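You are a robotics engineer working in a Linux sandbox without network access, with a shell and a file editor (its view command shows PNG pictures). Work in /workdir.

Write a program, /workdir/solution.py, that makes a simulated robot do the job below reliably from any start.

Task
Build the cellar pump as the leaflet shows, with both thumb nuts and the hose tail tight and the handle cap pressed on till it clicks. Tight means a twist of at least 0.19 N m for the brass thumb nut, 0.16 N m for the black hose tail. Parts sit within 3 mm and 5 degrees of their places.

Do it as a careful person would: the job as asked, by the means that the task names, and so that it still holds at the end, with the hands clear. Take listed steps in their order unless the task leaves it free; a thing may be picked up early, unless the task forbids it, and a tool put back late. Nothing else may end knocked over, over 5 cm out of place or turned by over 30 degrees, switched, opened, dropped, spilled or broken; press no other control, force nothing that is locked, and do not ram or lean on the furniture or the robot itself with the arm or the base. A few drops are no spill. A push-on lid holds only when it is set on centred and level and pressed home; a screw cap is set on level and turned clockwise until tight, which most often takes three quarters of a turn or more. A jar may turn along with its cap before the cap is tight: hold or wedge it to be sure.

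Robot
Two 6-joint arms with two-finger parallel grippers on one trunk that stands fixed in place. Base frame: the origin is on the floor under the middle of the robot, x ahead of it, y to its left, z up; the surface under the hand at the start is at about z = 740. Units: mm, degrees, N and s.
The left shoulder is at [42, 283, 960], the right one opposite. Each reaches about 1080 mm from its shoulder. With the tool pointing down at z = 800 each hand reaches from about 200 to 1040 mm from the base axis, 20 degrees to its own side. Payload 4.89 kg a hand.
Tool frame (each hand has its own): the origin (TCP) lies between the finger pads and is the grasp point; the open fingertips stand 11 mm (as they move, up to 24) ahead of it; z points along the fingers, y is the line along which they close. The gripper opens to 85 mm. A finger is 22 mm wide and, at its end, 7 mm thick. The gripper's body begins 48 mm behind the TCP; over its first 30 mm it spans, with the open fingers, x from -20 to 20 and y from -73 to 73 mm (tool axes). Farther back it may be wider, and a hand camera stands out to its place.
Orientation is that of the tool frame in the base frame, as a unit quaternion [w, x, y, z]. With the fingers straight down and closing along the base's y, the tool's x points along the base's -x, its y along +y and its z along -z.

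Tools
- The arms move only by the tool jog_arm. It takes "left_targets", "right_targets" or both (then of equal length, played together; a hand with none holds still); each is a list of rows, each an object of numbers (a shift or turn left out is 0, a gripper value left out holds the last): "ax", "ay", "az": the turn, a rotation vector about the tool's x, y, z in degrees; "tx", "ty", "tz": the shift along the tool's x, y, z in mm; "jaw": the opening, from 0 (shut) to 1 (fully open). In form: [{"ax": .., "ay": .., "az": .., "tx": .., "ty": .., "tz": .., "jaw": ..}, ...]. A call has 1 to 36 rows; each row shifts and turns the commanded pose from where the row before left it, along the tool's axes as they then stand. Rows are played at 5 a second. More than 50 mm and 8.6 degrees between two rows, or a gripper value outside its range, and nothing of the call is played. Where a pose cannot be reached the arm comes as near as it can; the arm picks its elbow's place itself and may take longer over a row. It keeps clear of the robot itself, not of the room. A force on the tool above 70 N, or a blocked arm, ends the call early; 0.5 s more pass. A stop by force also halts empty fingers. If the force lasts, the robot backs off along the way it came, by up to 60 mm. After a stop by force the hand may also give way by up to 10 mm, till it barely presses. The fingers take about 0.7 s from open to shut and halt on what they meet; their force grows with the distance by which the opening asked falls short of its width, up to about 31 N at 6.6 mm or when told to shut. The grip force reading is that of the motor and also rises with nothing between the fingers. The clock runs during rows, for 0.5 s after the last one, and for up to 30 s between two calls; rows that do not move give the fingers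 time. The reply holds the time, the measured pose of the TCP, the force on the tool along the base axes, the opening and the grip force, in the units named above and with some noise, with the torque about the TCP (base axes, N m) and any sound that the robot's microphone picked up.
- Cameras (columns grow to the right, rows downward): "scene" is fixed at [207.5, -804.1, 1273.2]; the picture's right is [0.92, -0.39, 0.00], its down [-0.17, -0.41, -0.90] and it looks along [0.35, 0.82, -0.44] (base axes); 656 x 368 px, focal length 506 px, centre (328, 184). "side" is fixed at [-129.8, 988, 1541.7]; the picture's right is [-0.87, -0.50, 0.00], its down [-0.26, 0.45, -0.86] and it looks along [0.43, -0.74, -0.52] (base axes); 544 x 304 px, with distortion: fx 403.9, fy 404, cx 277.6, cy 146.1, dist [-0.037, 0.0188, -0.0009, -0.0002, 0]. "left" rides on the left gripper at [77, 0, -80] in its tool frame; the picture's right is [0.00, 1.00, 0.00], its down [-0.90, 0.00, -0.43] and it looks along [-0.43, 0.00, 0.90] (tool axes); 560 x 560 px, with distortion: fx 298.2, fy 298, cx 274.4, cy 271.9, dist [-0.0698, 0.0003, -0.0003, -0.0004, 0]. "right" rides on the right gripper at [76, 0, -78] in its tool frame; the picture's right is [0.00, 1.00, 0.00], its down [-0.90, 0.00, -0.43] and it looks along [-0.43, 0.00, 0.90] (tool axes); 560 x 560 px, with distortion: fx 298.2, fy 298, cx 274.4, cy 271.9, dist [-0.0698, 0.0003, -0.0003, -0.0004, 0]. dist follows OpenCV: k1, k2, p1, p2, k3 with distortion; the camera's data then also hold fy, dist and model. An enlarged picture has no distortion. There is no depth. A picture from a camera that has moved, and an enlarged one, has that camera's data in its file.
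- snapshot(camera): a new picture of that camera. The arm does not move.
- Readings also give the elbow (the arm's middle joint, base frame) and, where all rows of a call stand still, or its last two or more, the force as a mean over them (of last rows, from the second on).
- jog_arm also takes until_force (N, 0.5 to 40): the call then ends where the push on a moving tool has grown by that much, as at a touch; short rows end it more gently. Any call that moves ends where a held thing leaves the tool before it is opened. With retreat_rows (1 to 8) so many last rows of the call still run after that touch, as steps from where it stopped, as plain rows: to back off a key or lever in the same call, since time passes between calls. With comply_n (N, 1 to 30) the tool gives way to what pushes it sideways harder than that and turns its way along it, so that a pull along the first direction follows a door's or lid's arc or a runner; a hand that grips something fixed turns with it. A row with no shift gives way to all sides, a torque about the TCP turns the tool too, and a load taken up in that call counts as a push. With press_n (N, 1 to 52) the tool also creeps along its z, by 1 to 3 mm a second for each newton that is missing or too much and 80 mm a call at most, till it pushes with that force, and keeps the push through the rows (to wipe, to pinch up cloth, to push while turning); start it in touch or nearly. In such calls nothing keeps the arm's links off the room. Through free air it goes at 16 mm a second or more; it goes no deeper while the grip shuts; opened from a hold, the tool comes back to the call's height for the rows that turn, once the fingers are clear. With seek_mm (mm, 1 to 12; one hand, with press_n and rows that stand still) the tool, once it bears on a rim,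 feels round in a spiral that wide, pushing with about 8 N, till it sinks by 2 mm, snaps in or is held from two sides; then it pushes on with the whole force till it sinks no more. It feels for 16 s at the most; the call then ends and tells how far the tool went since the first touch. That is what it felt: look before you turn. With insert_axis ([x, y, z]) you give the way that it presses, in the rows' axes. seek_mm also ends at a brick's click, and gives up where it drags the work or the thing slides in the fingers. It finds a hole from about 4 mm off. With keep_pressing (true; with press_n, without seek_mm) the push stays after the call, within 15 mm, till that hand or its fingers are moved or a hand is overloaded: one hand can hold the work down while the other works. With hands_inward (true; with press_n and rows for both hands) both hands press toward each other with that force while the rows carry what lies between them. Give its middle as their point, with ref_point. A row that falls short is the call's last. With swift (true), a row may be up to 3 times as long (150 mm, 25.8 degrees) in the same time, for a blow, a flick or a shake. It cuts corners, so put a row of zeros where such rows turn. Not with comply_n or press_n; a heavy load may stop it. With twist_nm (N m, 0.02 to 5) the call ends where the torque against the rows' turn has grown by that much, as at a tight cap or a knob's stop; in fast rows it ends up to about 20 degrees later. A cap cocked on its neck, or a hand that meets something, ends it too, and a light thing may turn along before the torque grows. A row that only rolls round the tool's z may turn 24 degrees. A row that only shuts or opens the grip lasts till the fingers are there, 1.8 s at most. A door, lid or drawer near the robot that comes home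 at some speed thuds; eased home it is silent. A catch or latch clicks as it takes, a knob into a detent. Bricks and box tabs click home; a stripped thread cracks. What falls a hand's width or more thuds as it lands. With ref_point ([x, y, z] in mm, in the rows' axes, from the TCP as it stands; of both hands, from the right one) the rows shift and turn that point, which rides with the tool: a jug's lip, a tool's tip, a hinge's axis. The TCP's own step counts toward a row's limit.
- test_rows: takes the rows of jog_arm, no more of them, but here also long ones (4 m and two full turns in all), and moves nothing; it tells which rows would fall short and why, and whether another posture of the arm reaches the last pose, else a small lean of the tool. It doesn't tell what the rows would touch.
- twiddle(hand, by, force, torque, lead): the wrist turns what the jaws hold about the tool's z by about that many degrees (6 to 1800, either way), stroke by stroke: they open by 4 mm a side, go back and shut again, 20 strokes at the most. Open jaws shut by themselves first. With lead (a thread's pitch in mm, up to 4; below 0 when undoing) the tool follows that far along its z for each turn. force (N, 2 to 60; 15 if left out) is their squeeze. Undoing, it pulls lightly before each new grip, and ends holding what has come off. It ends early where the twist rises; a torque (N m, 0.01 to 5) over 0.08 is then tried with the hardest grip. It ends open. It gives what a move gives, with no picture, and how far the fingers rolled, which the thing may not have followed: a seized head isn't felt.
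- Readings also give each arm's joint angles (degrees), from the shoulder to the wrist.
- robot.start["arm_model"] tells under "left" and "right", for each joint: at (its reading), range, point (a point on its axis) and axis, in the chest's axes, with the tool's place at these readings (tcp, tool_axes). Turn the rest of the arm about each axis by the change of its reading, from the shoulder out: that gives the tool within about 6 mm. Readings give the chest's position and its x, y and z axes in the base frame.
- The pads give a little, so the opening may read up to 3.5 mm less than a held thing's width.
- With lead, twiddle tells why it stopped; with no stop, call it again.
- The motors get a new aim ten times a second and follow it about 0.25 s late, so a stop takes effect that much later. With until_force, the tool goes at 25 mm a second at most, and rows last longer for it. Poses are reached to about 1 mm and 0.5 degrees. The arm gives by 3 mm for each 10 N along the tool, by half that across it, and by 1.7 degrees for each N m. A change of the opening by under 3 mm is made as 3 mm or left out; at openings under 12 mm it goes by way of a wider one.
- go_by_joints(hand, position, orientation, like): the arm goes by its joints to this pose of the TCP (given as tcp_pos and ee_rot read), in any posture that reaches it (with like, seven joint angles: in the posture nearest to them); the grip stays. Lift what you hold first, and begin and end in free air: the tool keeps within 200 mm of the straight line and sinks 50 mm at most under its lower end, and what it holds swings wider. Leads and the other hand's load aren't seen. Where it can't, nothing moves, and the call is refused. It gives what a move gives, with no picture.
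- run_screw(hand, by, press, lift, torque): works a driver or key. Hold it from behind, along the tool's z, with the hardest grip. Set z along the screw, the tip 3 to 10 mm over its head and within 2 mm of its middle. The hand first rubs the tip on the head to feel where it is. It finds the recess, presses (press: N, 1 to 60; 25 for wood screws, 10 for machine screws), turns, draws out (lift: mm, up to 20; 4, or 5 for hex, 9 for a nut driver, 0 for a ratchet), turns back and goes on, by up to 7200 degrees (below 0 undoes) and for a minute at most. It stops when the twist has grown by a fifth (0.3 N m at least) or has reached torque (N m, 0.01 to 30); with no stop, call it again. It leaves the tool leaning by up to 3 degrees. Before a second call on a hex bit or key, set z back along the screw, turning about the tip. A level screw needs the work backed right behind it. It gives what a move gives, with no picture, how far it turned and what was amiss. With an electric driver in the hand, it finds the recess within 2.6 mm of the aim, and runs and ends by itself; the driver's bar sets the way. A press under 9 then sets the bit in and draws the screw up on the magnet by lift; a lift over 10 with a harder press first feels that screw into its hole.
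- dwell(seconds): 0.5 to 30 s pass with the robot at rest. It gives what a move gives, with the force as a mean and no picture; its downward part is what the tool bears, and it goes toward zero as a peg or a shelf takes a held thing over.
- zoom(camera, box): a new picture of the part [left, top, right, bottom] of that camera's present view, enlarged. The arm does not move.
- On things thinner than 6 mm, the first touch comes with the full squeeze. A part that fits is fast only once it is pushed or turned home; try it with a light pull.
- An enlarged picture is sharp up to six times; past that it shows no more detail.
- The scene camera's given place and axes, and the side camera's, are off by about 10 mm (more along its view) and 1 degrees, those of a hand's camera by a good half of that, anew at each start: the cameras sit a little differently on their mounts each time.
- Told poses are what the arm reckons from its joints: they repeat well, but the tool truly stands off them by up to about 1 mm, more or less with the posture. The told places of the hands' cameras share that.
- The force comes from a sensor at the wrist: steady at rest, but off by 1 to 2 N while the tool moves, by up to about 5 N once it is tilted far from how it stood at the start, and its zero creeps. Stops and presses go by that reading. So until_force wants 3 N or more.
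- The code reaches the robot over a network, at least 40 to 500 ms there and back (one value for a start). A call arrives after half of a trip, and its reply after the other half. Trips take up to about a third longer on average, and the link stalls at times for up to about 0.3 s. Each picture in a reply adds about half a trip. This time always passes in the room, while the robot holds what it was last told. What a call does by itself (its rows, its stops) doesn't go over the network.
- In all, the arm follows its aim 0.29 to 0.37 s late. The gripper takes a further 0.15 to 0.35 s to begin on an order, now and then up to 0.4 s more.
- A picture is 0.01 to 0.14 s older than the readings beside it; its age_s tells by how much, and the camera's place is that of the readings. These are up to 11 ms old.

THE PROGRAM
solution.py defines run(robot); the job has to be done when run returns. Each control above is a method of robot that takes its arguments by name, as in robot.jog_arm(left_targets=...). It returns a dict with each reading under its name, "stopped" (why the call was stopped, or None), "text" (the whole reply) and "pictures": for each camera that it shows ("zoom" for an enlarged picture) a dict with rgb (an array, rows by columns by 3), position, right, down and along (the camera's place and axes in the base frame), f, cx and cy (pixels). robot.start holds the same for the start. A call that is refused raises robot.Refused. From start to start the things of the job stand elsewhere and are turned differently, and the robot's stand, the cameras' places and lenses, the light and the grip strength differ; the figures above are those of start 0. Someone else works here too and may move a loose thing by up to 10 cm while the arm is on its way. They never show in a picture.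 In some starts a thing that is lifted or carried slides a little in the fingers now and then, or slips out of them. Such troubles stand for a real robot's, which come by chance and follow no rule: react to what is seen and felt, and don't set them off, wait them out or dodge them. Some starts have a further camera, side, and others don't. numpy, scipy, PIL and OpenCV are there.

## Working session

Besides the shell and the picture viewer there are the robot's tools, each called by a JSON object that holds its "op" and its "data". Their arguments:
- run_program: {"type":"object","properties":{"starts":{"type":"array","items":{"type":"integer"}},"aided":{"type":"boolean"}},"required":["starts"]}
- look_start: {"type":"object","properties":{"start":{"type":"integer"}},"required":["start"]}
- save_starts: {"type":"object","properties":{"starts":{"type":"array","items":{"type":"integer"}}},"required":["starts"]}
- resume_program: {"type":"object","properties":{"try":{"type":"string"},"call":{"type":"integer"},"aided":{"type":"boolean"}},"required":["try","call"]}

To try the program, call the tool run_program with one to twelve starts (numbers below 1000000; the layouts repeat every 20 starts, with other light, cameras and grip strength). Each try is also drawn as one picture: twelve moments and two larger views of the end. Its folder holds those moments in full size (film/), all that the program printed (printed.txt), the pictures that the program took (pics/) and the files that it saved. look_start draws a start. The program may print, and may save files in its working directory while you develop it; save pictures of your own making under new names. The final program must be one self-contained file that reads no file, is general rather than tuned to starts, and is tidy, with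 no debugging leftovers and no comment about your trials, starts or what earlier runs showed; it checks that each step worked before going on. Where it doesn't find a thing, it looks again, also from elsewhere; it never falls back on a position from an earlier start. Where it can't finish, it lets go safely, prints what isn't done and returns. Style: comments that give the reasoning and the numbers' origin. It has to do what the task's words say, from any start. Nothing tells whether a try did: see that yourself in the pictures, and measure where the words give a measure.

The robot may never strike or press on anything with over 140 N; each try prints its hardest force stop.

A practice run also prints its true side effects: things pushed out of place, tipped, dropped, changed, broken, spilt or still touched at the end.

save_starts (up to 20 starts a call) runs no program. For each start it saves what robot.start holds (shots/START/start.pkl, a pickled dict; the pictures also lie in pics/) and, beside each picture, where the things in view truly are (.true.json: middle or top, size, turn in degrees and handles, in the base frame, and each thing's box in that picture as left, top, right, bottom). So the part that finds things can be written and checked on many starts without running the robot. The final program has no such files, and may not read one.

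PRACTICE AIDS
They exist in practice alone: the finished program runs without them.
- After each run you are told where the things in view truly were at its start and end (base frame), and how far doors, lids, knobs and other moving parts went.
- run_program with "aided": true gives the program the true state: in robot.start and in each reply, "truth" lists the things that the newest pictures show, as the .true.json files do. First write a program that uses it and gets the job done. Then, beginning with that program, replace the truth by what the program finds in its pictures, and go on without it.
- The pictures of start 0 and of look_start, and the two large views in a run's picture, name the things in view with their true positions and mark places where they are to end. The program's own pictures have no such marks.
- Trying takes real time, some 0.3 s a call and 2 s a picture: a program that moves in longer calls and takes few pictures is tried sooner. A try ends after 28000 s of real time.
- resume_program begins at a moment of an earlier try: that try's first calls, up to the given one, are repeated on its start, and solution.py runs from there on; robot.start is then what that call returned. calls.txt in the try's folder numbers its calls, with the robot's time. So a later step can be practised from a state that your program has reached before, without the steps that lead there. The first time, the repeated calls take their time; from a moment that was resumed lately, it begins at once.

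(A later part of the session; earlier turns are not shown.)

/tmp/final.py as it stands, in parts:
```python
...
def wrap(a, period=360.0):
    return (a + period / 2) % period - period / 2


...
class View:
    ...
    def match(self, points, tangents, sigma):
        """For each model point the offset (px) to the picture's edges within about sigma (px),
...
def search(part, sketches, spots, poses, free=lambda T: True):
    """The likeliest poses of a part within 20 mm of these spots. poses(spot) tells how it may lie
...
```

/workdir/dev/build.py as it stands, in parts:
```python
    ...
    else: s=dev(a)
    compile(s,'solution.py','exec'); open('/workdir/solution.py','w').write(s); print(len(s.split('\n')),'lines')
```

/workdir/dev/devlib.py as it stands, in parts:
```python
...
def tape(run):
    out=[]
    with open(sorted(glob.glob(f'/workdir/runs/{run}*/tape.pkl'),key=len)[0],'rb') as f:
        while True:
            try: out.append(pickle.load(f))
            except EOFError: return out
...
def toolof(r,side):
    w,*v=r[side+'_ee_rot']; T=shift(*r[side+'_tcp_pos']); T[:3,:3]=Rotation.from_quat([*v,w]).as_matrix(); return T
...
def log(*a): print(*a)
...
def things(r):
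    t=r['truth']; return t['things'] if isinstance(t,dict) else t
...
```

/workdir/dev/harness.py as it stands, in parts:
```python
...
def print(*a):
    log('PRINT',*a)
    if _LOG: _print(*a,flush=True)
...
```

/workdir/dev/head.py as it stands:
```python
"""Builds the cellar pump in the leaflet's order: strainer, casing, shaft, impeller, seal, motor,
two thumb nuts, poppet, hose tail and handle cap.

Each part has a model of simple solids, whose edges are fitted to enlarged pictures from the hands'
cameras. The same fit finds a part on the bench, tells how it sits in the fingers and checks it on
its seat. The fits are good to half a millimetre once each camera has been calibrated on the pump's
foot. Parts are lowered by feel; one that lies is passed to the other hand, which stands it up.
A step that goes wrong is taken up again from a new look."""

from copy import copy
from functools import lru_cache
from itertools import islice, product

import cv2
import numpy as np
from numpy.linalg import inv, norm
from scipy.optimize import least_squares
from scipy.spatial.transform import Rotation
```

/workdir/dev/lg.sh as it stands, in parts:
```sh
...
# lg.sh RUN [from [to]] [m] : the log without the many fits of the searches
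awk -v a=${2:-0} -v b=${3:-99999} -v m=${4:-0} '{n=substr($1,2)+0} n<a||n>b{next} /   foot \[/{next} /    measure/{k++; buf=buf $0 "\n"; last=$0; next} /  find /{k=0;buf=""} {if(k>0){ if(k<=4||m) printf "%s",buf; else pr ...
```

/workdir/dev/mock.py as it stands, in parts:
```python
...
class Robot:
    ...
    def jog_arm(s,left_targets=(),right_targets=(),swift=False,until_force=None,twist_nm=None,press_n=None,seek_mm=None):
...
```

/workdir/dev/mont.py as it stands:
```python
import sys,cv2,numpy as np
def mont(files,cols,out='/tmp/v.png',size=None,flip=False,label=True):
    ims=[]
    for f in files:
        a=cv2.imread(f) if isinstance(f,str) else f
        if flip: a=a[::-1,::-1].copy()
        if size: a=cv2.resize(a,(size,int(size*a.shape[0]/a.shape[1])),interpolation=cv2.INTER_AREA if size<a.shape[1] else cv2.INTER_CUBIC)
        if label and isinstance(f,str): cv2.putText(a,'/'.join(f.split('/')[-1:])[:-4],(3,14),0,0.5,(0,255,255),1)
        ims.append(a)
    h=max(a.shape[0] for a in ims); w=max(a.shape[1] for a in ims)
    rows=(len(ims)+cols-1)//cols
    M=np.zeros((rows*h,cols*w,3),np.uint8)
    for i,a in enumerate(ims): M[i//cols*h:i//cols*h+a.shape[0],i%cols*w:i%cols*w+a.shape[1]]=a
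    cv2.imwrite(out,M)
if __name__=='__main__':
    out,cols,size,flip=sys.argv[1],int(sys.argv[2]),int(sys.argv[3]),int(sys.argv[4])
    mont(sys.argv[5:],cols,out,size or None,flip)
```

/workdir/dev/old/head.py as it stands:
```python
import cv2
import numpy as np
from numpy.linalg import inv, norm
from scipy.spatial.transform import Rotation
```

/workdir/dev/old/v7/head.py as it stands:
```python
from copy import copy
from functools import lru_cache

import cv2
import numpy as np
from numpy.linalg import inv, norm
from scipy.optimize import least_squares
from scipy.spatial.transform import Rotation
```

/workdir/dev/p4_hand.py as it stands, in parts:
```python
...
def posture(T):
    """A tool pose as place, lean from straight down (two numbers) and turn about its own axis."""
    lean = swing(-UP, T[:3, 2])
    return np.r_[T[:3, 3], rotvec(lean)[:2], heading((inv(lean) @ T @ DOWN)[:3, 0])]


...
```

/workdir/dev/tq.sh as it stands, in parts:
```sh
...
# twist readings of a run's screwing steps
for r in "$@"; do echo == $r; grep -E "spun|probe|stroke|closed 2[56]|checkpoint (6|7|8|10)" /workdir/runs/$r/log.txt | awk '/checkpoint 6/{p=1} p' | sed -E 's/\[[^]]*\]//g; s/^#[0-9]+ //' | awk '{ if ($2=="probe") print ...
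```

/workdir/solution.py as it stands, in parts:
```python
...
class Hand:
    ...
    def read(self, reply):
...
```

```bash
cd /workdir; for d in runs/019* runs/020*; do echo == $d; grep -E "RESULT|lowered (True|False) [0-9]|checkpoint|impeller" $d/log.txt | grep -v "measure\|find" | sed 's/np.float64//g; s/  */ /g' | cut -c1-130; done; cat dev/old/y_seal_cycles.py
```

```text
== runs/019_start1
#65 160s lowered False 6.32 [-0.14 -0.01 5.73] [-0.1 -1.1 0.5] 40.7
#67 162s TRUTH RESULT {'centre': [560.0, -94.0, 805.0], 'yaw': -180.0, 'tilt': 1, 'foot_top_z': [801.0, 810.0]}
#84 201s lowered False 6.48 [-0.32 -0.06 6.99] [ 0.6 -0.7 -0.2] 40.7
#86 204s TRUTH RESULT {'centre': [559.0, -95.0, 805.0], 'yaw': 94.0, 'tilt': 1, 'foot_top_z': [801.0, 810.0]}
== runs/019_start11
#65 183s lowered False 7.58 [-0.01 0.15 8.02] [-0.4 0. -0.5] 40.4
#67 186s TRUTH RESULT {'centre': [559.0, -44.0, 805.0], 'yaw': -179.0, 'tilt': 1, 'foot_top_z': [801.0, 810.0]}
== runs/019_start16
#62 169s lowered False 5.64 [-0.24 -0.09 5.68] [-0.4 -0.3 0.2] 40.7
#64 171s TRUTH RESULT {'centre': [710.0, -46.0, 805.0], 'yaw': 177.0, 'tilt': 1, 'foot_top_z': [801.0, 810.0]}
== runs/019_start2
#76 197s lowered False 6.54 [-0.62 0.1 7.21] [ 0.4 -0.6 0.6] 41.0
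#78 199s TRUTH RESULT {'centre': [559.0, 55.0, 805.0], 'yaw': 180.0, 'tilt': 1, 'foot_top_z': [801.0, 810.0]}
== runs/020_start1
#81 203s lowered False 6.77 [ 0.53 -0.74 7.27] [-0.1 -0.5 0.1] 40.7
#83 205s TRUTH RESULT {'centre': [559.0, -95.0, 805.0], 'yaw': -180.0, 'tilt': 1, 'foot_top_z': [801.0, 810.0]}
#101 247s lowered False 6.85 [0.29 0.13 6.98] [-0.2 -0.9 0.1] 40.7
#103 250s TRUTH RESULT {'centre': [558.0, -95.0, 805.0], 'yaw': 90.0, 'tilt': 1, 'foot_top_z': [801.0, 810.0]}
#122 294s lowered False 7.64 [0.44 0.26 7.71] [ 0. -1.2 0.7] 40.7
#124 296s TRUTH RESULT {'centre': [559.0, -96.0, 805.0], 'yaw': -179.0, 'tilt': 1, 'foot_top_z': [801.0, 810.0]}
#148 347s lowered False 3.05 [-0.07 0.03 2.78] [ 0.5 -1.4 0.1] 38.9
#150 349s TRUTH RESULT {'centre': [558.0, -94.0, 805.0], 'yaw': -91.0, 'tilt': 1, 'foot_top_z': [801.0, 810.0]}
#171 395s lowered False 8.63 [-0.51 -0.22 8.34] [ 0.3 -0.8 -0.1] 41.1
#173 397s TRUTH RESULT {'centre': [559.0, -94.0, 805.0], 'yaw': -179.0, 'tilt': 1, 'foot_top_z': [801.0, 810.0]}
== runs/020_start13
#68 177s lowered False 6.92 [ 0.13 -0.47 6.74] [-0.3 -0.1 0.2] 40.3
#71 180s TRUTH RESULT {'centre': [652.0, 5.0, 808.0], 'yaw': 166.0, 'tilt': 22, 'foot_top_z': [791.0, 825.0]}
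#98 249s TRUTH RESULT {'centre': [800.0, 170.0, 766.0], 'yaw': 147.0, 'tilt': 8, 'foot_top_z': [757.0, 775.0]}
#112 280s lowered False 7.06 [0.28 0.07 7.75] [ 1. -0.6 2.2] 40.3
#115 282s TRUTH RESULT {'centre': [658.0, 10.0, 807.0], 'yaw': 101.0, 'tilt': 12, 'foot_top_z': [796.0, 817.0]}
#134 333s TRUTH RESULT {'centre': [798.0, 171.0, 765.0], 'yaw': 103.0, 'tilt': 0, 'foot_top_z': [761.0, 769.0]}
#148 361s lowered False 7.19 [ 0.13 -0.41 7.57] [-0.6 -0.4 0.4] 40.3
#151 364s TRUTH RESULT {'centre': [665.0, 6.0, 811.0], 'yaw': 100.0, 'tilt': 43, 'foot_top_z': [785.0, 838.0]}
== runs/020_start16
#58 163s lowered False 7.08 [-0.14 0.7 7.28] [-0.1 -0.2 0.4] 40.7
#60 166s TRUTH RESULT {'centre': [710.0, -46.0, 805.0], 'yaw': 180.0, 'tilt': 1, 'foot_top_z': [801.0, 810.0]}
#76 208s TRUTH RESULT {'centre': [847.0, 104.0, 765.0], 'yaw': 180.0, 'tilt': 0, 'foot_top_z': [761.0, 769.0]}
#84 229s TRUTH RESULT {'centre': [847.0, 104.0, 765.0], 'yaw': 180.0, 'tilt': 0, 'foot_top_z': [761.0, 769.0]}
#92 249s TRUTH RESULT {'centre': [847.0, 105.0, 765.0], 'yaw': 180.0, 'tilt': 0, 'foot_top_z': [761.0, 769.0]}
#105 279s lowered False 4.04 [ 0.15 -0.63 3.64] [-0.1 -0.6 0.3] 40.3
#108 282s TRUTH RESULT {'centre': [704.0, -45.0, 811.0], 'yaw': 83.0, 'tilt': 40, 'foot_top_z': [785.0, 837.0]}
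== runs/020_start3
#68 162s lowered False 7.37 [-0.45 0.03 7.39] [-0.8 -0.1 0.1] 41.1
#70 164s TRUTH RESULT {'centre': [659.0, 5.0, 805.0], 'yaw': 180.0, 'tilt': 1, 'foot_top_z': [801.0, 810.0]}
#86 204s TRUTH RESULT {'centre': [798.0, 162.0, 765.0], 'yaw': -177.0, 'tilt': 0, 'foot_top_z': [761.0, 769.0]}
#91 214s TRUTH RESULT {'centre': [798.0, 168.0, 769.0], 'yaw': -176.0, 'tilt': 25, 'foot_top_z': [753.0, 786.0]}
#105 240s lowered False 4.82 [ 0.14 -0.41 4.84] [-0.6 0.3 0.4] 40.3
#108 242s TRUTH RESULT {'centre': [656.0, 5.0, 804.0], 'yaw': -172.0, 'tilt': 32, 'foot_top_z': [782.0, 826.0]}
#138 315s TRUTH RESULT {'centre': [797.0, 162.0, 765.0], 'yaw': -169.0, 'tilt': 0, 'foot_top_z': [761.0, 769.0]}
NAMES={'strainer ring':'slotted strainer ring','casing':'yellow pump casing','shaft':'white ceramic shaft','impeller':'red impeller','sealing ring':'blue sealing ring','motor':'pump motor','thumb nut':'brass thumb nut','valve poppet':'green valve poppet','hose tail':'black hose tail','handle cap':'yellow handle cap'}
def things(r):
    t=r.get('truth',[]); return t['things'] if isinstance(t,dict) else t
def show(robot,name,tag=''):
    for t in things(robot.last):
        if t['name']==NAMES.get(name,name): log('   TRUTH',tag,{k:v for k,v in t.items() if k not in('box','size','name')}); return t
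_Job=Job
class Job(_Job):
    def build(s):
        s.find_foot(); hand=s.hands[1]; s.calibrate(hand); seal=s.steps[4]
        s.hands[0].correction=np.eye(4)
        s.step(s.steps[0]); s.step(s.steps[1]); home=seal.rest; seat=s.foot@seal.seat
        rng=np.random.default_rng(int(s.foot[0,3]*100))
        for k,off in enumerate((3,2,4,2.5,5)):
            a=rng.uniform(0,360); s.off=place(turn(z=a),[off,0,0]); log('==== cycle',k,s.off)
            try:
                s.pick(seal); show(s.robot,seal.name,'gripped'); s.put_on(seal,False)
            except Trouble as e: log('TROUBLE',e)
            if seal.hand: hand.jaws(75,shift(z=60)@hand.aim); seal.release()
            t=show(s.robot,seal.name,'RESULT')
            if t and norm(np.array(t['centre'])-place(seat,seal.part.middle))<15 and t['tilt']>3:
                for yaw in (0,90):
                    top=tool_at(*place(seat,UP*(8+tip_depth(44))),yaw=yaw)
                    hand.go(shift(z=25)@top,gap=44); hand.feel(8,(shift(z=10)@top,5),(shift(z=-2)@top,1.5)); log('press',hand.tool[2,3]-top[2,3],hand.force)
                    hand.go(shift(z=25)@top); t=show(s.robot,seal.name,f'PRESSED {yaw}')
                    if t['tilt']<3: break
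                if t['tilt']>3:
                    for yaw in (90,0):
                        low=tool_at(*place(seat,UP*(5.7+tip_depth(55))),yaw=yaw)
                        hand.go(shift(z=25)@low,gap=80); hand.feel(6,(low,3)); hand.jaws(55); hand.jaws(75,shift(z=25)@low); t=show(s.robot,seal.name,f'CENTRED {yaw}')
            t=show(s.robot,seal.name); c=np.array(t['centre'])
            if norm(c-place(seat,seal.part.middle))<15:
                # back to the rails by its wall
                g=tool_at(c[0],c[1]+24.5,seat[2,3]+5.7+tip_depth(10))
                for _ in range(3):
                    hand.jaws(24,shift(z=30)@g); hand.feel(4,(shift(z=4)@g,5),(shift(z=-3)@g,1)); hand.jaws(0); log('wall',hand.gap,hand.squeeze)
                    if hand.gap>5: break
                up=shift(z=60)@g; back=shift(*home[:3,3]-np.r_[c[:2],seat[2,3]])@g
                hand.go(up,speed=.4); show(s.robot,seal.name,'lifted')
                hand.go(shift(z=100)@back,speed=.6); hand.go(shift(z=15)@back,speed=.6); hand.feel(5,(shift(z=-1)@back,3)); hand.jaws(22,shift(z=80)@back)
                t=show(s.robot,seal.name,'back'); c=np.array(t['centre'])
            seal.fitted=False; seal.last_seen=None; seal.rest=shift(*c-UP*4)
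    def align(s,piece,hands):
        home=_Job.align(s,piece,hands)
        if piece.part is SEAL and norm(s.off):
            home=shift(*s.off)@home; piece.hand.settle(shift(z=piece.entry+5)@home,.45)
        return home
    def choose_grip(s,piece):
        hands=s.hands; c=None
        try: s.hands=hands[1:]; c=_Job.choose_grip(s,piece)
        finally: s.hands=hands
        return c
    def watch(s,hand,points): return [hand]
    def measure_held(s,piece,*a):
        try: _Job.measure_held(s,piece,*a)
        finally: log('   believed',place(piece.pose,piece.part.middle),piece.hand.squeeze); show(s.robot,piece.name)
ATTEMPTS=3
```

```bash
cd /workdir; sed -n 105,116p runs/028_start50/calls.txt | cut -c1-200; cat dev/old/y_nutx.py | head -40; cd dev; cat > a_tmp.py <<'E'
from devlib import *
t=tape('028_start50')
for n in (111,112,113):
    print(n,{k:([{a:round(b,2) for a,b in r.items() if abs(b)>0.004} for r in v] if 'targets' in k else v) for k,v in t[n][1].items()}); print(t[n][2]['text'][:700])
E
python3 a_tmp.py
```

```text
105 251.1 s jog_arm
106 251.5 s zoom
107 253.2 s jog_arm
108 254.6 s jog_arm
109 255.9 s jog_arm
110 257.2 s jog_arm
111 260.5 s jog_arm
112 263.1 s jog_arm
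113 265.0 s jog_arm
114 267.1 s jog_arm
115 267.5 s zoom
116 271.2 s jog_arm
# DEV: nut torque experiments
def nutyaw(r, hand):
    th = r['truth']; th = th['things'] if isinstance(th, dict) else th
    nuts = [x for x in th if 'nut' in x['name']]
    x = min(nuts, key=lambda x: norm(np.array(x['centre']) - hand.tool[:3, 3]))
    f = [x['yaw'] for x in th if x['name'] == 'pump foot']
    return x['yaw'], f, x['centre'][2]
def run(robot):
    job = Job(robot); restore(job)
    piece = job.steps[7]; hand = job.hands[1]
    s = Screwing(hand, piece, job.broadside(piece)); s.base[:2] = hand.aim[:2, 3]; s.felt = True; job.follow_thread(s); s.zero = 0.0
    def note(*a):
        r = robot.last
        print(*a, 'yaw', round(posture(hand.tool)[5], 1), 'nut', nutyaw(r, hand), 'tq', hand.torque[2], 'F', hand.force, 'gap', hand.gap, 'z', hand.tool[2, 3], r['stopped'])
    def attempt(f):
        try: f()
        except (Trouble, robot.Refused) as e: print('TROUBLE', e)
    for k in range(2):
        s.spin(3); note('brisk')
    def push():
        s.play(s.new_grip(hand.aim) + [STILL]); s.play(hand.rows_through([s.pose(k / 6) for k in (1, 2, 3)])); note('mid')
        for k in range(5):
            hand.jog([{'tz': 1.5}, STILL]); note('push')
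        hand.jaws(s.width + 6, s.pose(0.5))
    attempt(push)
    def saw(higher, first, steps):
        hand.jaws(s.width + 6, s.pose(first, higher)); hand.jaws(0); note('saw grip', higher)
        for k in range(steps):
            hand.jog([{'az': 2.0}]); note('saw')
    attempt(lambda: saw(0, 0.3, 16))
    def deep():
        hand.jaws(s.width + 6, s.pose(0.5)); hand.feel(5, (s.pose(0.5, -4.5), 1.5)); note('deep')
        saw(-4.5, 0.3, 16)
        hand.jaws(s.width + 6, s.pose(0.5))
    attempt(deep)
    def twiddle(by, torque):
        hand.jaws(s.width + 6, s.pose(0.5)); note('before')
        r = robot.twiddle(hand='left', by=by, force=60, torque=torque, lead=1.0); hand.read(r); hand.aim = hand.tool; note('twiddle', by, torque)
    attempt(lambda: twiddle(30, 0.19))
    attempt(lambda: twiddle(30, 0.3))
111 {'left_targets': [{'tx': -0.02, 'ty': -0.03, 'tz': 3.45, 'ax': 0.01, 'ay': 0.01}, {'tx': -0.02, 'ty': -0.03, 'tz': 3.45, 'ax': 0.01, 'ay': 0.01}, {'tx': -0.02, 'ty': -0.03, 'tz': 3.45, 'ax': 0.01, 'ay': 0.01}, {'tx': -0.02, 'ty': -0.03, 'tz': 3.45, 'ax': 0.01, 'ay': 0.01}, {'tx': -0.02, 'ty': -0.03, 'tz': 3.45, 'ax': 0.01, 'ay': 0.01}, {'tx': -0.02, 'ty': -0.03, 'tz': 3.45, 'ax': 0.01, 'ay': 0.01}, {'tx': -0.02, 'ty': -0.03, 'tz': 3.45, 'ax': 0.01, 'ay': 0.01}, {'tx': -0.01, 'tz': 1.5}, {'tx': -0.01, 'tz': 1.5}, {'tx': -0.01, 'tz': 1.5}, {'tx': -0.01, 'tz': 1.5}, {}], 'until_force': 4}
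t: 260.5
left_tcp_pos: [609.2, 5.4, 830.2]
left_ee_rot: [-0.003, -0.001, 1.0, 0.001]
left_ft_force: [-1.3, 0.9, 1.3]
left_ft_torque: [-0.15, -0.18, 0.03]
left_finger_gap: 58.8
left_gripper_force: 42.4
left_joint angles: [25.8, 37.1, 0.0, 88.2, 125.0, 90.0, 26.0]
left_elbow: [288.0, 301.9, 1298.9]
right_tcp_pos: [499.4, -497.0, 1031.5]
right_ee_rot: [0.002, -0.002, 1.0, 0.001]
right_ft_force: [0.5, 0.9, -0.9]
right_ft_torque: [-0.13, 0.05, 0.02]
right_finger_gap: 29.5
right_gripper_force: 0.0
right_joint angles: [-27.5, -7.0, 0.0, 113.1, 106.3, 89.8, -27.8]
right_elbow: [16.9, -390.1, 1382.0]
left joints allow a turn about the tool's z of: [200.0, -150.0]
chest position: [-0.0, 0.1, 959.9]
ch
112 {'left_targets': [{'tx': -0.01, 'tz': 0.86}, {'tx': -0.01, 'tz': 0.86}, {'tx': -0.01, 'tz': 0.86}, {'tx': -0.01, 'tz': 0.86}, {'tx': -0.01, 'tz': 0.86}, {'tx': -0.01, 'tz': 0.86}, {'tx': -0.01, 'tz': 0.86}, {}], 'until_force': 4}
t: 263.1
left_tcp_pos: [609.9, 5.2, 825.5]
left_ee_rot: [-0.004, -0.002, 1.0, 0.0]
left_ft_force: [-0.5, 0.4, 1.4]
left_ft_torque: [-0.04, -0.05, 0.0]
left_finger_gap: 58.8
left_gripper_force: 42.2
left_joint angles: [25.7, 37.5, 0.0, 88.2, 125.3, 89.8, 25.9]
left_elbow: [289.9, 301.0, 1297.0]
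right_tcp_pos: [499.4, -497.0, 1031.5]
right_ee_rot: [0.002, -0.002, 1.0, 0.001]
right_ft_force: [0.5, 0.6, -0.7]
right_ft_torque: [-0.09, 0.06, 0.02]
right_finger_gap: 29.5
right_gripper_force: 0.0
right_joint angles: [-27.5, -7.0, 0.0, 113.1, 106.3, 89.8, -27.8]
right_elbow: [16.9, -390.1, 1382.0]
left joints allow a turn about the tool's z of: [200.0, -150.0]
chest position: [-0.0, 0.1, 959.9]
chest
113 {'left_targets': [{'jaw': 0.74}, {}]}
t: 265.0
left_tcp_pos: [609.9, 5.2, 825.5]
left_ee_rot: [-0.004, -0.002, 1.0, 0.0]
left_ft_force: [-0.5, 0.3, 0.7]
left_mean force: [-0.53, 0.43, 0.88]
left_ft_torque: [-0.04, -0.06, 0.02]
left_finger_gap: 63.6
left_gripper_force: 0.0
left_joint angles: [25.7, 37.5, 0.0, 88.2, 125.3, 89.8, 25.9]
left_elbow: [289.9, 301.0, 1297.0]
right_tcp_pos: [499.4, -497.0, 1031.5]
right_ee_rot: [0.002, -0.002, 1.0, 0.001]
right_ft_force: [0.2, 1.0, -0.4]
right_mean force: [0.21, 0.81, -0.65]
right_ft_torque: [-0.14, 0.02, 0.01]
right_finger_gap: 29.5
right_gripper_force: 0.1
right_joint angles: [-27.5, -7.0, 0.0, 113.1, 106.3, 89.8, -27.8]
right_elbow: [16.9, -390.1, 1382.0]
left joints allow a turn abou
```

```bash
cd /workdir; mkdir -p dev/x; cat > dev/x/rel.py <<'E'
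STEPS=__STEPS__
def run(robot):
    side='left'
    for rows,opt in STEPS:
        r=robot.jog_arm(**{side+'_targets':rows},**opt)
        th=r['truth']; th=th['things'] if isinstance(th,dict) else th
        s=[x for x in th if 'sealing' in x['name']][0]
        print(rows[0],r[side+'_tcp_pos'][2],r[side+'_finger_gap'],r[side+'_gripper_force'],r[side+'_ft_force'][2],s['centre'],s['tilt'])
E
cat > dev/x/mk.py <<'E'
import sys
S={'tx':0.0}
def J(g): return ([{'jaw':g/85},S],{})
def Z(d): return ([{'tz':-float(d)},S],{})
steps=eval(sys.argv[1])
open('/workdir/solution.py','w').write(open('/workdir/dev/x/rel.py').read().replace('__STEPS__',repr(steps)))
E
python3 dev/x/mk.py "[J(46),J(52),J(56),J(59.5),J(63),Z(30)]"; cat solution.py | head -3
```

```text
STEPS=[([{'jaw': 0.5411764705882353}, {'tx': 0.0}], {}), ([{'jaw': 0.611764705882353}, {'tx': 0.0}], {}), ([{'jaw': 0.6588235294117647}, {'tx': 0.0}], {}), ([{'jaw': 0.7}, {'tx': 0.0}], {}), ([{'jaw': 0.7411764705882353}, {'tx': 0.0}], {}), ([{'tz': -30.0}, {'tx': 0.0}], {})]
def run(robot):
    side='left'
```

{"op": "resume_program", "data": {"try": "028_start50", "call": 112, "aided": true}}

```text
start 50: the program ran to its end; ended at 273 s after 6 calls; force stops 0; side effects: none; picture: runs/029_start50/film.png
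truly, at the start (base frame, mm): slotted strainer ring middle [486.0, 163.0, 761.0], turned 13.0 degrees; yellow pump casing middle [649.0, 297.0, 774.0], turned 55.0 degrees; white ceramic shaft middle [545.0, -145.0, 785.0], turned -90.0 degrees; red impeller middle [615.0, -168.0, 773.0], turned -166.0 degrees; blue sealing ring middle [743.0, 155.0, 765.0], turned -90.0 degrees; pump motor middle [722.0, -314.0, 796.0], turned -105.0 degrees; green valve poppet middle [567.0, -365.0, 750.0], turned -5.0 degrees; brass thumb nut middle [720.0, 93.0, 760.0], turned -74.0 degrees; brass thumb nut middle [786.0, 64.0, 760.0], turned -115.0 degrees; black hose tail middle [481.0, -153.0, 762.0], turned 149.0 degrees; yellow handle cap middle [717.0, -68.0, 774.0], turned 87.0 degrees; pump foot middle [610.0, 5.0, 791.0], turned -90.0 degrees; pump work board middle [650.0, 5.0, 759.0], turned -90.0 degrees
truly, at the end (base frame, mm): slotted strainer ring middle [610.0, 5.0, 772.0], turned 41.0 degrees; yellow pump casing middle [586.0, 4.0, 804.0], turned -90.0 degrees; white ceramic shaft middle [610.0, 5.0, 799.0], turned -90.0 degrees; red impeller middle [611.0, 4.0, 807.0], turned -170.0 degrees; blue sealing ring middle [607.0, 7.0, 807.0], turned -177.0 degrees; pump motor middle [722.0, -314.0, 796.0], turned -106.0 degrees; green valve poppet middle [567.0, -365.0, 750.0], turned -5.0 degrees; brass thumb nut middle [720.0, 93.0, 760.0], turned -74.0 degrees; brass thumb nut middle [786.0, 64.0, 760.0], turned -115.0 degrees; black hose tail middle [482.0, -149.0, 761.0], turned 84.0 degrees; yellow handle cap middle [717.0, -68.0, 774.0], turned 87.0 degrees; pump foot middle [610.0, 5.0, 791.0], turned -90.0 degrees; pump work board middle [650.0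, 5.0, 759.0], turned -90.0 degrees; pump leaflet middle [922.0, 5.0, 873.0], turned -90.0 degrees
{'jaw': 0.5411764705882353} 825.6 58.8 41.9 1.1 [609.0, 5.0, 810.0] 0
{'jaw': 0.611764705882353} 825.8 58.8 26.2 1.3 [609.0, 5.0, 810.0] 0
{'jaw': 0.6588235294117647} 825.8 58.8 9.7 0.9 [609.0, 5.0, 810.0] 0
{'jaw': 0.7} 825.9 60.0 1.1 1.3 [607.0, 7.0, 807.0] 9
{'jaw': 0.7411764705882353} 825.5 62.9 0.0 1.2 [607.0, 7.0, 807.0] 9
{'tz': -30.0} 855.6 62.9 0.0 0.5 [607.0, 7.0, 807.0] 9
```

```bash
cd /workdir/dev; cat > a_tmp.py <<'E'
from devlib import *
import re,os
for d in sorted(glob.glob('/workdir/runs/02[3678]_*')):
    run=os.path.basename(d); L=open(d+'/log.txt').read()
    if 'checkpoint 4' not in L: continue
    L=L[L.index('checkpoint 3'):L.index('checkpoint 4')]
    m=re.search(r'#(\d+) \d+s +to the rim',L)
    if not m: continue
    n0=int(m.group(1)); t=tape(run)
    side='left' if 'left_targets' in t[n0][1] else 'right'
    g=lambda n,k:[x for x in things(t[n][2]) if k in x['name']][0]
    f=np.array(g(n0,'foot')['centre']); s=np.array(g(n0,'sealing')['centre']); c=np.array(g(n0,'casing')['centre'])
    r=t[n0][2]; T=toolof(r,side)
    e=g(n0+2,'sealing')
    print(run,'seal-foot',(s-f)[:2],s[2],'casing',(c-f)[:2]+[23.5,0],g(n0,'casing')['tilt'],'tcp',T[:3,3]-[*f[:2],0],'yaw %.0f'%posture(T)[5],'grip',r[side+'_gripper_force'],'->',np.array(e['centre'])-[*f[:2],0],e['tilt'],'  BAD' if e['tilt']>3 or e['centre'][2]<800 else '')
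E
python3 a_tmp.py
```

```text
023_start30 seal-foot [-1.  0.] 810.0 casing [-0.5  0. ] 0 tcp [ -0.3  -0.1 825.2] yaw 0 grip 34.8 -> [ -1.   0. 805.] 1 
023_start32 seal-foot [-1.  1.] 811.0 casing [0.5 0. ] 0 tcp [ -0.2   0.4 825.4] yaw -0 grip 44.1 -> [  7.   1. 809.] 13   BAD
023_start36 seal-foot [-1.  1.] 811.0 casing [0.5 0. ] 0 tcp [ -0.1   0.7 825.6] yaw 0 grip 38.1 -> [ -1.   1. 805.] 1 
023_start39 seal-foot [0. 0.] 810.0 casing [-0.5  0. ] 0 tcp [ -0.5  -0.4 825.8] yaw -0 grip 20.8 -> [  8.  -2. 809.] 15   BAD
026_start54 seal-foot [-1.  0.] 811.0 casing [0.5 0. ] 1 tcp [ -0.3  -0.3 825.7] yaw -0 grip 33.9 -> [ -1.   0. 805.] 1 
026_start55 seal-foot [ 0. -1.] 811.0 casing [0.5 0. ] 0 tcp [ -0.6  -1.3 825.3] yaw -0 grip 41.6 -> [ -1.  -1. 805.] 1 
026_start57 seal-foot [0. 0.] 812.0 casing [-0.5  1. ] 0 tcp [  0.3   0.7 825.5] yaw -0 grip 38.1 -> [  0.   0. 805.] 1 
026_start58 seal-foot [-1.  0.] 810.0 casing [0.5 0. ] 0 tcp [ -0.3  -0.2 825.9] yaw 0 grip 33.1 -> [ -1.   0. 805.] 1 
027_start40 seal-foot [-1.  0.] 810.0 casing [0.5 0. ] 0 tcp [  0.   -0.2 825.7] yaw -0 grip 40.8 -> [ -1.   0. 805.] 1 
027_start41 seal-foot [-1.  0.] 810.0 casing [0.5 0. ] 0 tcp [ -0.2   0.2 825.4] yaw 0 grip 28.5 -> [ -1.   0. 805.] 1 
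027_start42 seal-foot [0. 0.] 811.0 casing [0.5 0. ] 0 tcp [  1.5  -0.2 825.2] yaw 0 grip 27.9 -> [ -1.   0. 805.] 1 
027_start43 seal-foot [-1.  0.] 811.0 casing [-0.5  1. ] 0 tcp [  0.1   0.6 825.2] yaw 0 grip 34.8 -> [ -1.   0. 805.] 1 
027_start45 seal-foot [-2.  0.] 810.0 casing [-0.5  0. ] 0 tcp [ -1.7   0.  824.6] yaw -1 grip 37.5 -> [ -6.  -2. 807.] 11   BAD
027_start49 seal-foot [-1.  0.] 811.0 casing [-0.5  0. ] 0 tcp [ -0.9  -0.3 825.4] yaw 0 grip 23.0 -> [ -1.   0. 805.] 1 
027_start51 seal-foot [0. 1.] 811.0 casing [0.5 0. ] 0 tcp [ -0.4  -0.1 825.9] yaw 0 grip 32.7 -> [ -1.   1. 805.] 1 
027_start53 seal-foot [-2.  0.] 810.0 casing [-0.5  0. ] 0 tcp [ -1.5   0.2 824.9] yaw 0 grip 38.8 -> [ -2.   0. 805.] 1 
028_start44 seal-foot [0. 0.] 810.0 casing [0.5 0. ] 0 tcp [  1.1   0.  824.8] yaw 0 grip 23.0 -> [  0.   1. 805.] 1 
028_start46 seal-foot [-1.  0.] 809.0 casing [-0.5  1. ] 0 tcp [ -0.7   0.3 825.3] yaw 0 grip 35.1 -> [ -1.   0. 805.] 1 
028_start48 seal-foot [-1.  1.] 812.0 casing [0.5 1. ] 0 tcp [ -0.4   1.3 826. ] yaw -0 grip 25.8 -> [  1.  11. 809.] 15   BAD
028_start50 seal-foot [-1.  0.] 810.0 casing [-0.5  0. ] 0 tcp [ -0.1   0.2 825.5] yaw 0 grip 42.2 -> [ 64. -38. 765.] 2   BAD
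028_start52 seal-foot [ 0. -1.] 809.0 casing [ 0.5 -1. ] 0 tcp [  1.3  -1.4 825.9] yaw -0 grip 32.0 -> [ -1.  -1. 805.] 1 
028_start56 seal-foot [0. 0.] 811.0 casing [0.5 0. ] 0 tcp [ -0.5  -0.3 825.4] yaw 0 grip 23.2 -> [  0.   0. 805.] 1 
028_start59 seal-foot [ 0. -1.] 809.0 casing [0.5 0. ] 0 tcp [  0.2  -1.5 824.5] yaw 0 grip 27.7 -> [  0.   0. 805.] 1 
028_start70 seal-foot [-2.  0.] 810.0 casing [-0.5  0. ] 1 tcp [ -2.1  -0.6 825.6] yaw -0 grip 21.6 -> [ -1.  -1. 805.] 1 
028_start76 seal-foot [-1.  0.] 810.0 casing [0.5 0. ] 0 tcp [ -0.7   0.4 825.2] yaw 0 grip 35.2 -> [ -1.   0. 805.] 1 
028_start77 seal-foot [0. 0.] 810.0 casing [0.5 0. ] 1 tcp [  0.7  -0.2 825.5] yaw -0 grip 27.5 -> [  0.   0. 805.] 1 
028_start79 seal-foot [0. 0.] 811.0 casing [0.5 0. ] 0 tcp [  0.6   0.9 824.5] yaw -0 grip 40.8 -> [  0.   0. 805.] 1 
```

```bash
cd /workdir; for d in runs/016* runs/017* runs/018*; do if grep -q "held sealing\|sealing ring.*missed\|With the sealing" $d/log.txt 2>/dev/null; then echo == $d; grep -n "seal = Piece" $d/solution.py | cut -c1-140; grep -E "sealing|closed 4[01]|closed 3[89]|lowered" $d/log.txt | grep -v "measure\|find" | sed 's/np.float64//g; s/  */ /g' | awk '/closed (4[01]|3[89])/{p=1} p' | cut -c1-170 | head -14; fi; done
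```

```text
== runs/016_start3
883:    seal = Piece(SEAL, (0, 0, 49), 31, 4, 59, 1.0, casing)  # the fingertips meet the casing's rim first
== runs/017_start0
906:    seal = Piece(SEAL, (0, 0, 49), 31, 4, 59, 1.0, casing)  # the fingertips meet the casing's rim first
== runs/017_start3
906:    seal = Piece(SEAL, (0, 0, 49), 31, 4, 59, 1.0, casing)  # the fingertips meet the casing's rim first
== runs/018_start1
912:    seal = Piece(SEAL, (0, 0, 49), 31, 4, 59, 5.0, casing)
#105 240s closed 41.4 [-1.6 -0.5 6.2]
#107 244s held sealing ring 0.06 [0.07 0.14 0.49] [0.01 0.13 0. ]
#107 244s TRUTH {'name': 'blue sealing ring', 'centre': [693.0, 56.0, 765.0], 'yaw': -90.0, 'tilt': 0, 'foot_top_z': [761.0, 769.0]}
#107 244s PRINT With the sealing ring: the sealing ring is not seen in the fingers.
#111 250s held sealing ring 0.05 [-0.37 0.38 -0.38] [ 0. -3.42 -0. ]
#111 250s TRUTH {'name': 'blue sealing ring', 'centre': [693.0, 56.0, 765.0], 'yaw': -90.0, 'tilt': 0, 'foot_top_z': [761.0, 769.0]}
#111 250s PRINT With the sealing ring: the sealing ring is not seen in the fingers.
#118 275s PRINT With the sealing ring: the sealing ring is not where it was.
#119 278s PRINT Stopped, as the sealing ring failed 3 times. Not done: sealing ring, motor, thumb nut, thumb nut, valve poppet, hose tail, handle cap
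== runs/018_start11
912:    seal = Piece(SEAL, (0, 0, 49), 31, 4, 59, 5.0, casing)
#116 304s closed 41.2 [ 0.3 -1. -0.1]
#118 308s held sealing ring 0.06 [-0.04 0.44 -2.02] [ 0.03 0.43 -0. ]
#118 308s TRUTH {'name': 'blue sealing ring', 'centre': [692.0, 105.0, 765.0], 'yaw': -90.0, 'tilt': 0, 'foot_top_z': [761.0, 769.0]}
#118 308s PRINT With the sealing ring: the sealing ring is not seen in the fingers.
#122 316s held sealing ring 0.07 [ 0.01 0.45 -1.95] [-0.05 0.28 -0. ]
#122 316s TRUTH {'name': 'blue sealing ring', 'centre': [692.0, 105.0, 765.0], 'yaw': -90.0, 'tilt': 0, 'foot_top_z': [761.0, 769.0]}
#122 316s PRINT With the sealing ring: the sealing ring is not seen in the fingers.
#129 342s PRINT With the sealing ring: the sealing ring is not where it was.
#130 346s PRINT Stopped, as the sealing ring failed 3 times. Not done: sealing ring, motor, thumb nut, thumb nut, valve poppet, hose tail, handle cap
== runs/018_start13
912:    seal = Piece(SEAL, (0, 0, 49), 31, 4, 59, 5.0, casing)
#106 264s closed 41.6 [ 0.3 -0.5 1.5]
#108 269s held sealing ring 0.71 [ 1.21 0.4 -1.67] [-0.14 -1.11 -0. ]
#108 269s TRUTH {'name': 'blue sealing ring', 'centre': [660.0, 5.0, 851.0], 'yaw': -90.0, 'tilt': 0, 'foot_top_z': [847.0, 855.0]}
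#110 275s lowered True 1.08 [-0.14 -3.52 18.16] [-0.6 -8.5 3.6] 41.9
#111 275s sits sealing ring 0.26 [ 0.57 0.91 -1.71] [ 0.38 0.8 -0. ]
#111 275s TRUTH {'name': 'blue sealing ring', 'centre': [659.0, 6.0, 816.0], 'yaw': -91.0, 'tilt': 26, 'foot_top_z': [799.0, 833.0]}
#111 275s held sealing ring 0.15 [ 0.33 -0.3 0.18] [-0.05 0.18 0. ]
#111 275s TRUTH {'name': 'blue sealing ring', 'centre': [659.0, 6.0, 816.0], 'yaw': -91.0, 'tilt': 26, 'foot_top_z': [799.0, 833.0]}
#111 275s PRINT With the sealing ring: the sealing ring is not seen in the fingers.
#115 282s held sealing ring 0.05 [-0.31 -0.4 -4.43] [-0. -0.7 0. ]
#115 282s TRUTH {'name': 'blue sealing ring', 'centre': [659.0, 3.0, 807.0], 'yaw': -90.0, 'tilt': 9, 'foot_top_z': [798.0, 816.0]}
#115 282s PRINT With the sealing ring: the sealing ring is not seen in the fingers.
#122 307s PRINT With the sealing ring: the sealing ring is not where it was.
#123 311s PRINT Stopped, as the sealing ring failed 3 times. Not done: sealing ring, motor, thumb nut, thumb nut, valve poppet, hose tail, handle cap
== runs/018_start16
912:    seal = Piece(SEAL, (0, 0, 49), 31, 4, 59, 5.0, casing)
== runs/018_start2
912:    seal = Piece(SEAL, (0, 0, 49), 31, 4, 59, 5.0, casing)
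#105 236s closed 41.0 [ 0.3 -0.1 -0.1]
#107 240s held sealing ring 0.06 [ 0.07 0.51 -0.84] [ 0.07 -6.66 -0. ]
#107 240s TRUTH {'name': 'blue sealing ring', 'centre': [693.0, 205.0, 765.0], 'yaw': -90.0, 'tilt': 0, 'foot_top_z': [761.0, 769.0]}
#107 240s PRINT With the sealing ring: the sealing ring is not seen in the fingers.
#111 246s held sealing ring 0.06 [-0.17 0.61 -0.19] [-0.02 -5.98 0. ]
#111 246s TRUTH {'name': 'blue sealing ring', 'centre': [693.0, 205.0, 765.0], 'yaw': -90.0, 'tilt': 0, 'foot_top_z': [761.0, 769.0]}
#111 246s PRINT With the sealing ring: the sealing ring is not seen in the fingers.
#118 271s PRINT With the sealing ring: the sealing ring is not where it was.
#119 273s PRINT Stopped, as the sealing ring failed 3 times. Not done: sealing ring, motor, thumb nut, thumb nut, valve poppet, hose tail, handle cap
== runs/018_start3
912:    seal = Piece(SEAL, (0, 0, 49), 31, 4, 59, 5.0, casing)
== runs/018_start5
912:    seal = Piece(SEAL, (0, 0, 49), 31, 4, 59, 5.0, casing)
#131 300s closed 40.1 [-0.7 -0.1 5.8]
#133 304s held sealing ring 0.16 [ -6.46 0.1 -10.31] [-0.19 28.01 0.04]
#133 304s TRUTH {'name': 'blue sealing ring', 'centre': [743.0, 205.0, 765.0], 'yaw': -90.0, 'tilt': 0, 'foot_top_z': [761.0, 769.0]}
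#133 304s PRINT With the sealing ring: the sealing ring is not seen in the fingers.
#137 311s held sealing ring 0.06 [-0.12 -0.05 -0.93] [-0.11 0.08 0. ]
#137 311s TRUTH {'name': 'blue sealing ring', 'centre': [743.0, 205.0, 765.0], 'yaw': -90.0, 'tilt': 0, 'foot_top_z': [761.0, 769.0]}
#137 311s PRINT With the sealing ring: the sealing ring is not seen in the fingers.
#144 335s PRINT With the sealing ring: the sealing ring is not where it was.
#145 338s PRINT Stopped, as the sealing ring failed 3 times. Not done: sealing ring, motor, thumb nut, thumb nut, valve poppet, hose tail, handle cap
```

```bash
cd /workdir/dev; cat > a_tmp.py <<'E'
from devlib import *
import re,os,sys
for run in sys.argv[1:]:
    L=open(f'/workdir/runs/{run}/log.txt').read(); t=tape(run)
    L=L[L.index('checkpoint 6'):]
    L=L[:L.index('checkpoint 9')] if 'checkpoint 9' in L else L
    print(run); last=None; line=''
    for l in L.split('\n'):
        m=re.match(r'#(\d+) (\d+)s +(spun|probe|####|run down)(.*)',l)
        if not m: continue
        n=int(m.group(1)); r=t[n][2]
        nuts=sorted([x for x in things(r) if 'nut' in x['name']],key=lambda x:x['centre'][1])
        y=np.array([x['yaw'] for x in nuts]); d=wrap(y-last) if last is not None and len(y)==len(last) else y*0; last=y
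        if m.group(3)=='probe':
            v=float(m.group(4).split()[1]); line+=f' {v:.2f}'+(f'({d[np.abs(d).argmax()]:.0f})' if np.abs(d).max()>0 else '')
        else:
            if line: print('     probe',line); line=''
            print(' ',m.group(2),m.group(3),d,[x['centre'][2] for x in nuts], re.sub(r'\[[^]]*\]','',m.group(4))[:30])
E
python3 a_tmp.py 028_start56 | tail -32
```

```text
  476 spun [137.   0.] [826.0, 824.0]    0.0 26.0
  476 run down [0. 0.] [826.0, 824.0]  12 sunk 2.23 left 2.77
  484 spun [136.   0.] [826.0, 824.0]    0.0 25.2
  492 spun [134.   0.] [825.0, 824.0]    0.01 26.0
  501 spun [134.   0.] [824.0, 824.0]    0.0 25.2
  509 spun [129.   0.] [824.0, 824.0]    -0.01 25.6
  509 run down [0. 0.] [824.0, 824.0]  12 sunk 2.78 left -0.01
  518 spun [134.   0.] [823.0, 824.0]    -0.01 25.6
  526 spun [135.   0.] [822.0, 824.0]    0.04 25.6
  534 spun [-45.   0.] [822.0, 824.0]    0.06 25.6
  543 spun [-3.  0.] [822.0, 824.0]    0.07 26.0
     probe  0.19(-1) 0.18(-1) 0.15(-1) 0.15(-1) 0.10 0.14(-1) 0.12 0.10 0.05 -0.04 0.12 0.20(-1) 0.20(-2) 0.17(-1) 0.16(-1) 0.15
  571 spun [-2.  0.] [822.0, 824.0]    0.14 25.6
     probe  0.02 0.08 0.16 0.19(-1) 0.19(-1) 0.22(-1) 0.20 0.18 0.15(-1) 0.16 0.14 0.03 0.03 -0.03 0.04 0.15
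  598 spun [-1.  0.] [822.0, 824.0]    0.17 25.2
     probe  0.08 0.05 0.00 0.17 0.23(-1) 0.23
  611 #### [0. 0.] [822.0, 824.0]  checkpoint 7 cpu 54.94 real 1
  632 spun [   1. -121.] [822.0, 824.0]    0.16 25.2
     probe  0.07 0.04 0.03 0.13(-1) 0.18(-1) 0.22(-1) 0.15(-2) 0.16(-1) 0.19(-1) 0.18(-2) 0.15(-1) 0.16(-1) 0.14(-1) 0.16(-1) 0.14(-1) 0.14 0.13(-1) 0.15(-1) 0.09
  662 spun [ 0. -6.] [822.0, 824.0]    0.11 26.0
     probe  0.04 0.14(-1) 0.16(-1) 0.19(-1) 0.19(-1) 0.19(-1) 0.19(-1) 0.16(-1) 0.14(-1) 0.17(-1) 0.14(-1) 0.16 0.12 0.10(-1) 0.07 0.04 0.10
  689 spun [ 0. -2.] [822.0, 824.0]    -0.01 25.2
  697 spun [ 0. -2.] [822.0, 824.0]    -0.03 25.6
     probe  0.13 0.13 0.08 0.09(-1) 0.03 0.08 0.19 0.18(-1) 0.19(-1) 0.18(-1) 0.19(-1) 0.16(-1) 0.17(-1) 0.16 0.15(-1) 0.11 0.11
  726 spun [ 0. -5.] [822.0, 824.0]    0.08 26.0
     probe  0.09 0.19(-1) 0.22(-1) 0.21(-1) 0.20(-1) 0.19 0.18(-1) 0.16(-1) 0.14 0.15 0.13 0.10 0.06 -0.00 0.13 0.15(-1) 0.17 0.12(-1)
  757 spun [ 0. -3.] [822.0, 824.0]    0.16 25.2
     probe  0.08 0.03 -0.01 0.14 0.16(-1) 0.18(-1) 0.19(-1) 0.14(-1) 0.19 0.17(-1) 0.18 0.18 0.14(-1) 0.14 0.12 0.09 0.02
  787 spun [ 0. -1.] [822.0, 824.0]    0.06 25.6
     probe  0.16(-1) 0.11 0.12 0.09 0.06 0.10 0.15(-1) 0.12(-1) 0.19 0.19(-1) 0.17 0.15(-1) 0.17 0.12 0.11
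  810 #### [0. 0.] [822.0, 824.0]  checkpoint 6 cpu 56.36 real 2
  836 #### [0. 0.] [822.0, 824.0]  
```

```bash
cd /workdir; rm -f dev/a_tmp.py; python3 dev/build.py final; cp solution.py dev/old/solution_final_a.py; grep -n "log(\|checkpoint\|truth" solution.py; awk 'length>120' solution.py | wc -l
```

```text
2003 lines
497:    sigmas = np.geomspace(reach, 0.2, int(2.5 * np.log(reach / 0.2)) + 2)
0
```

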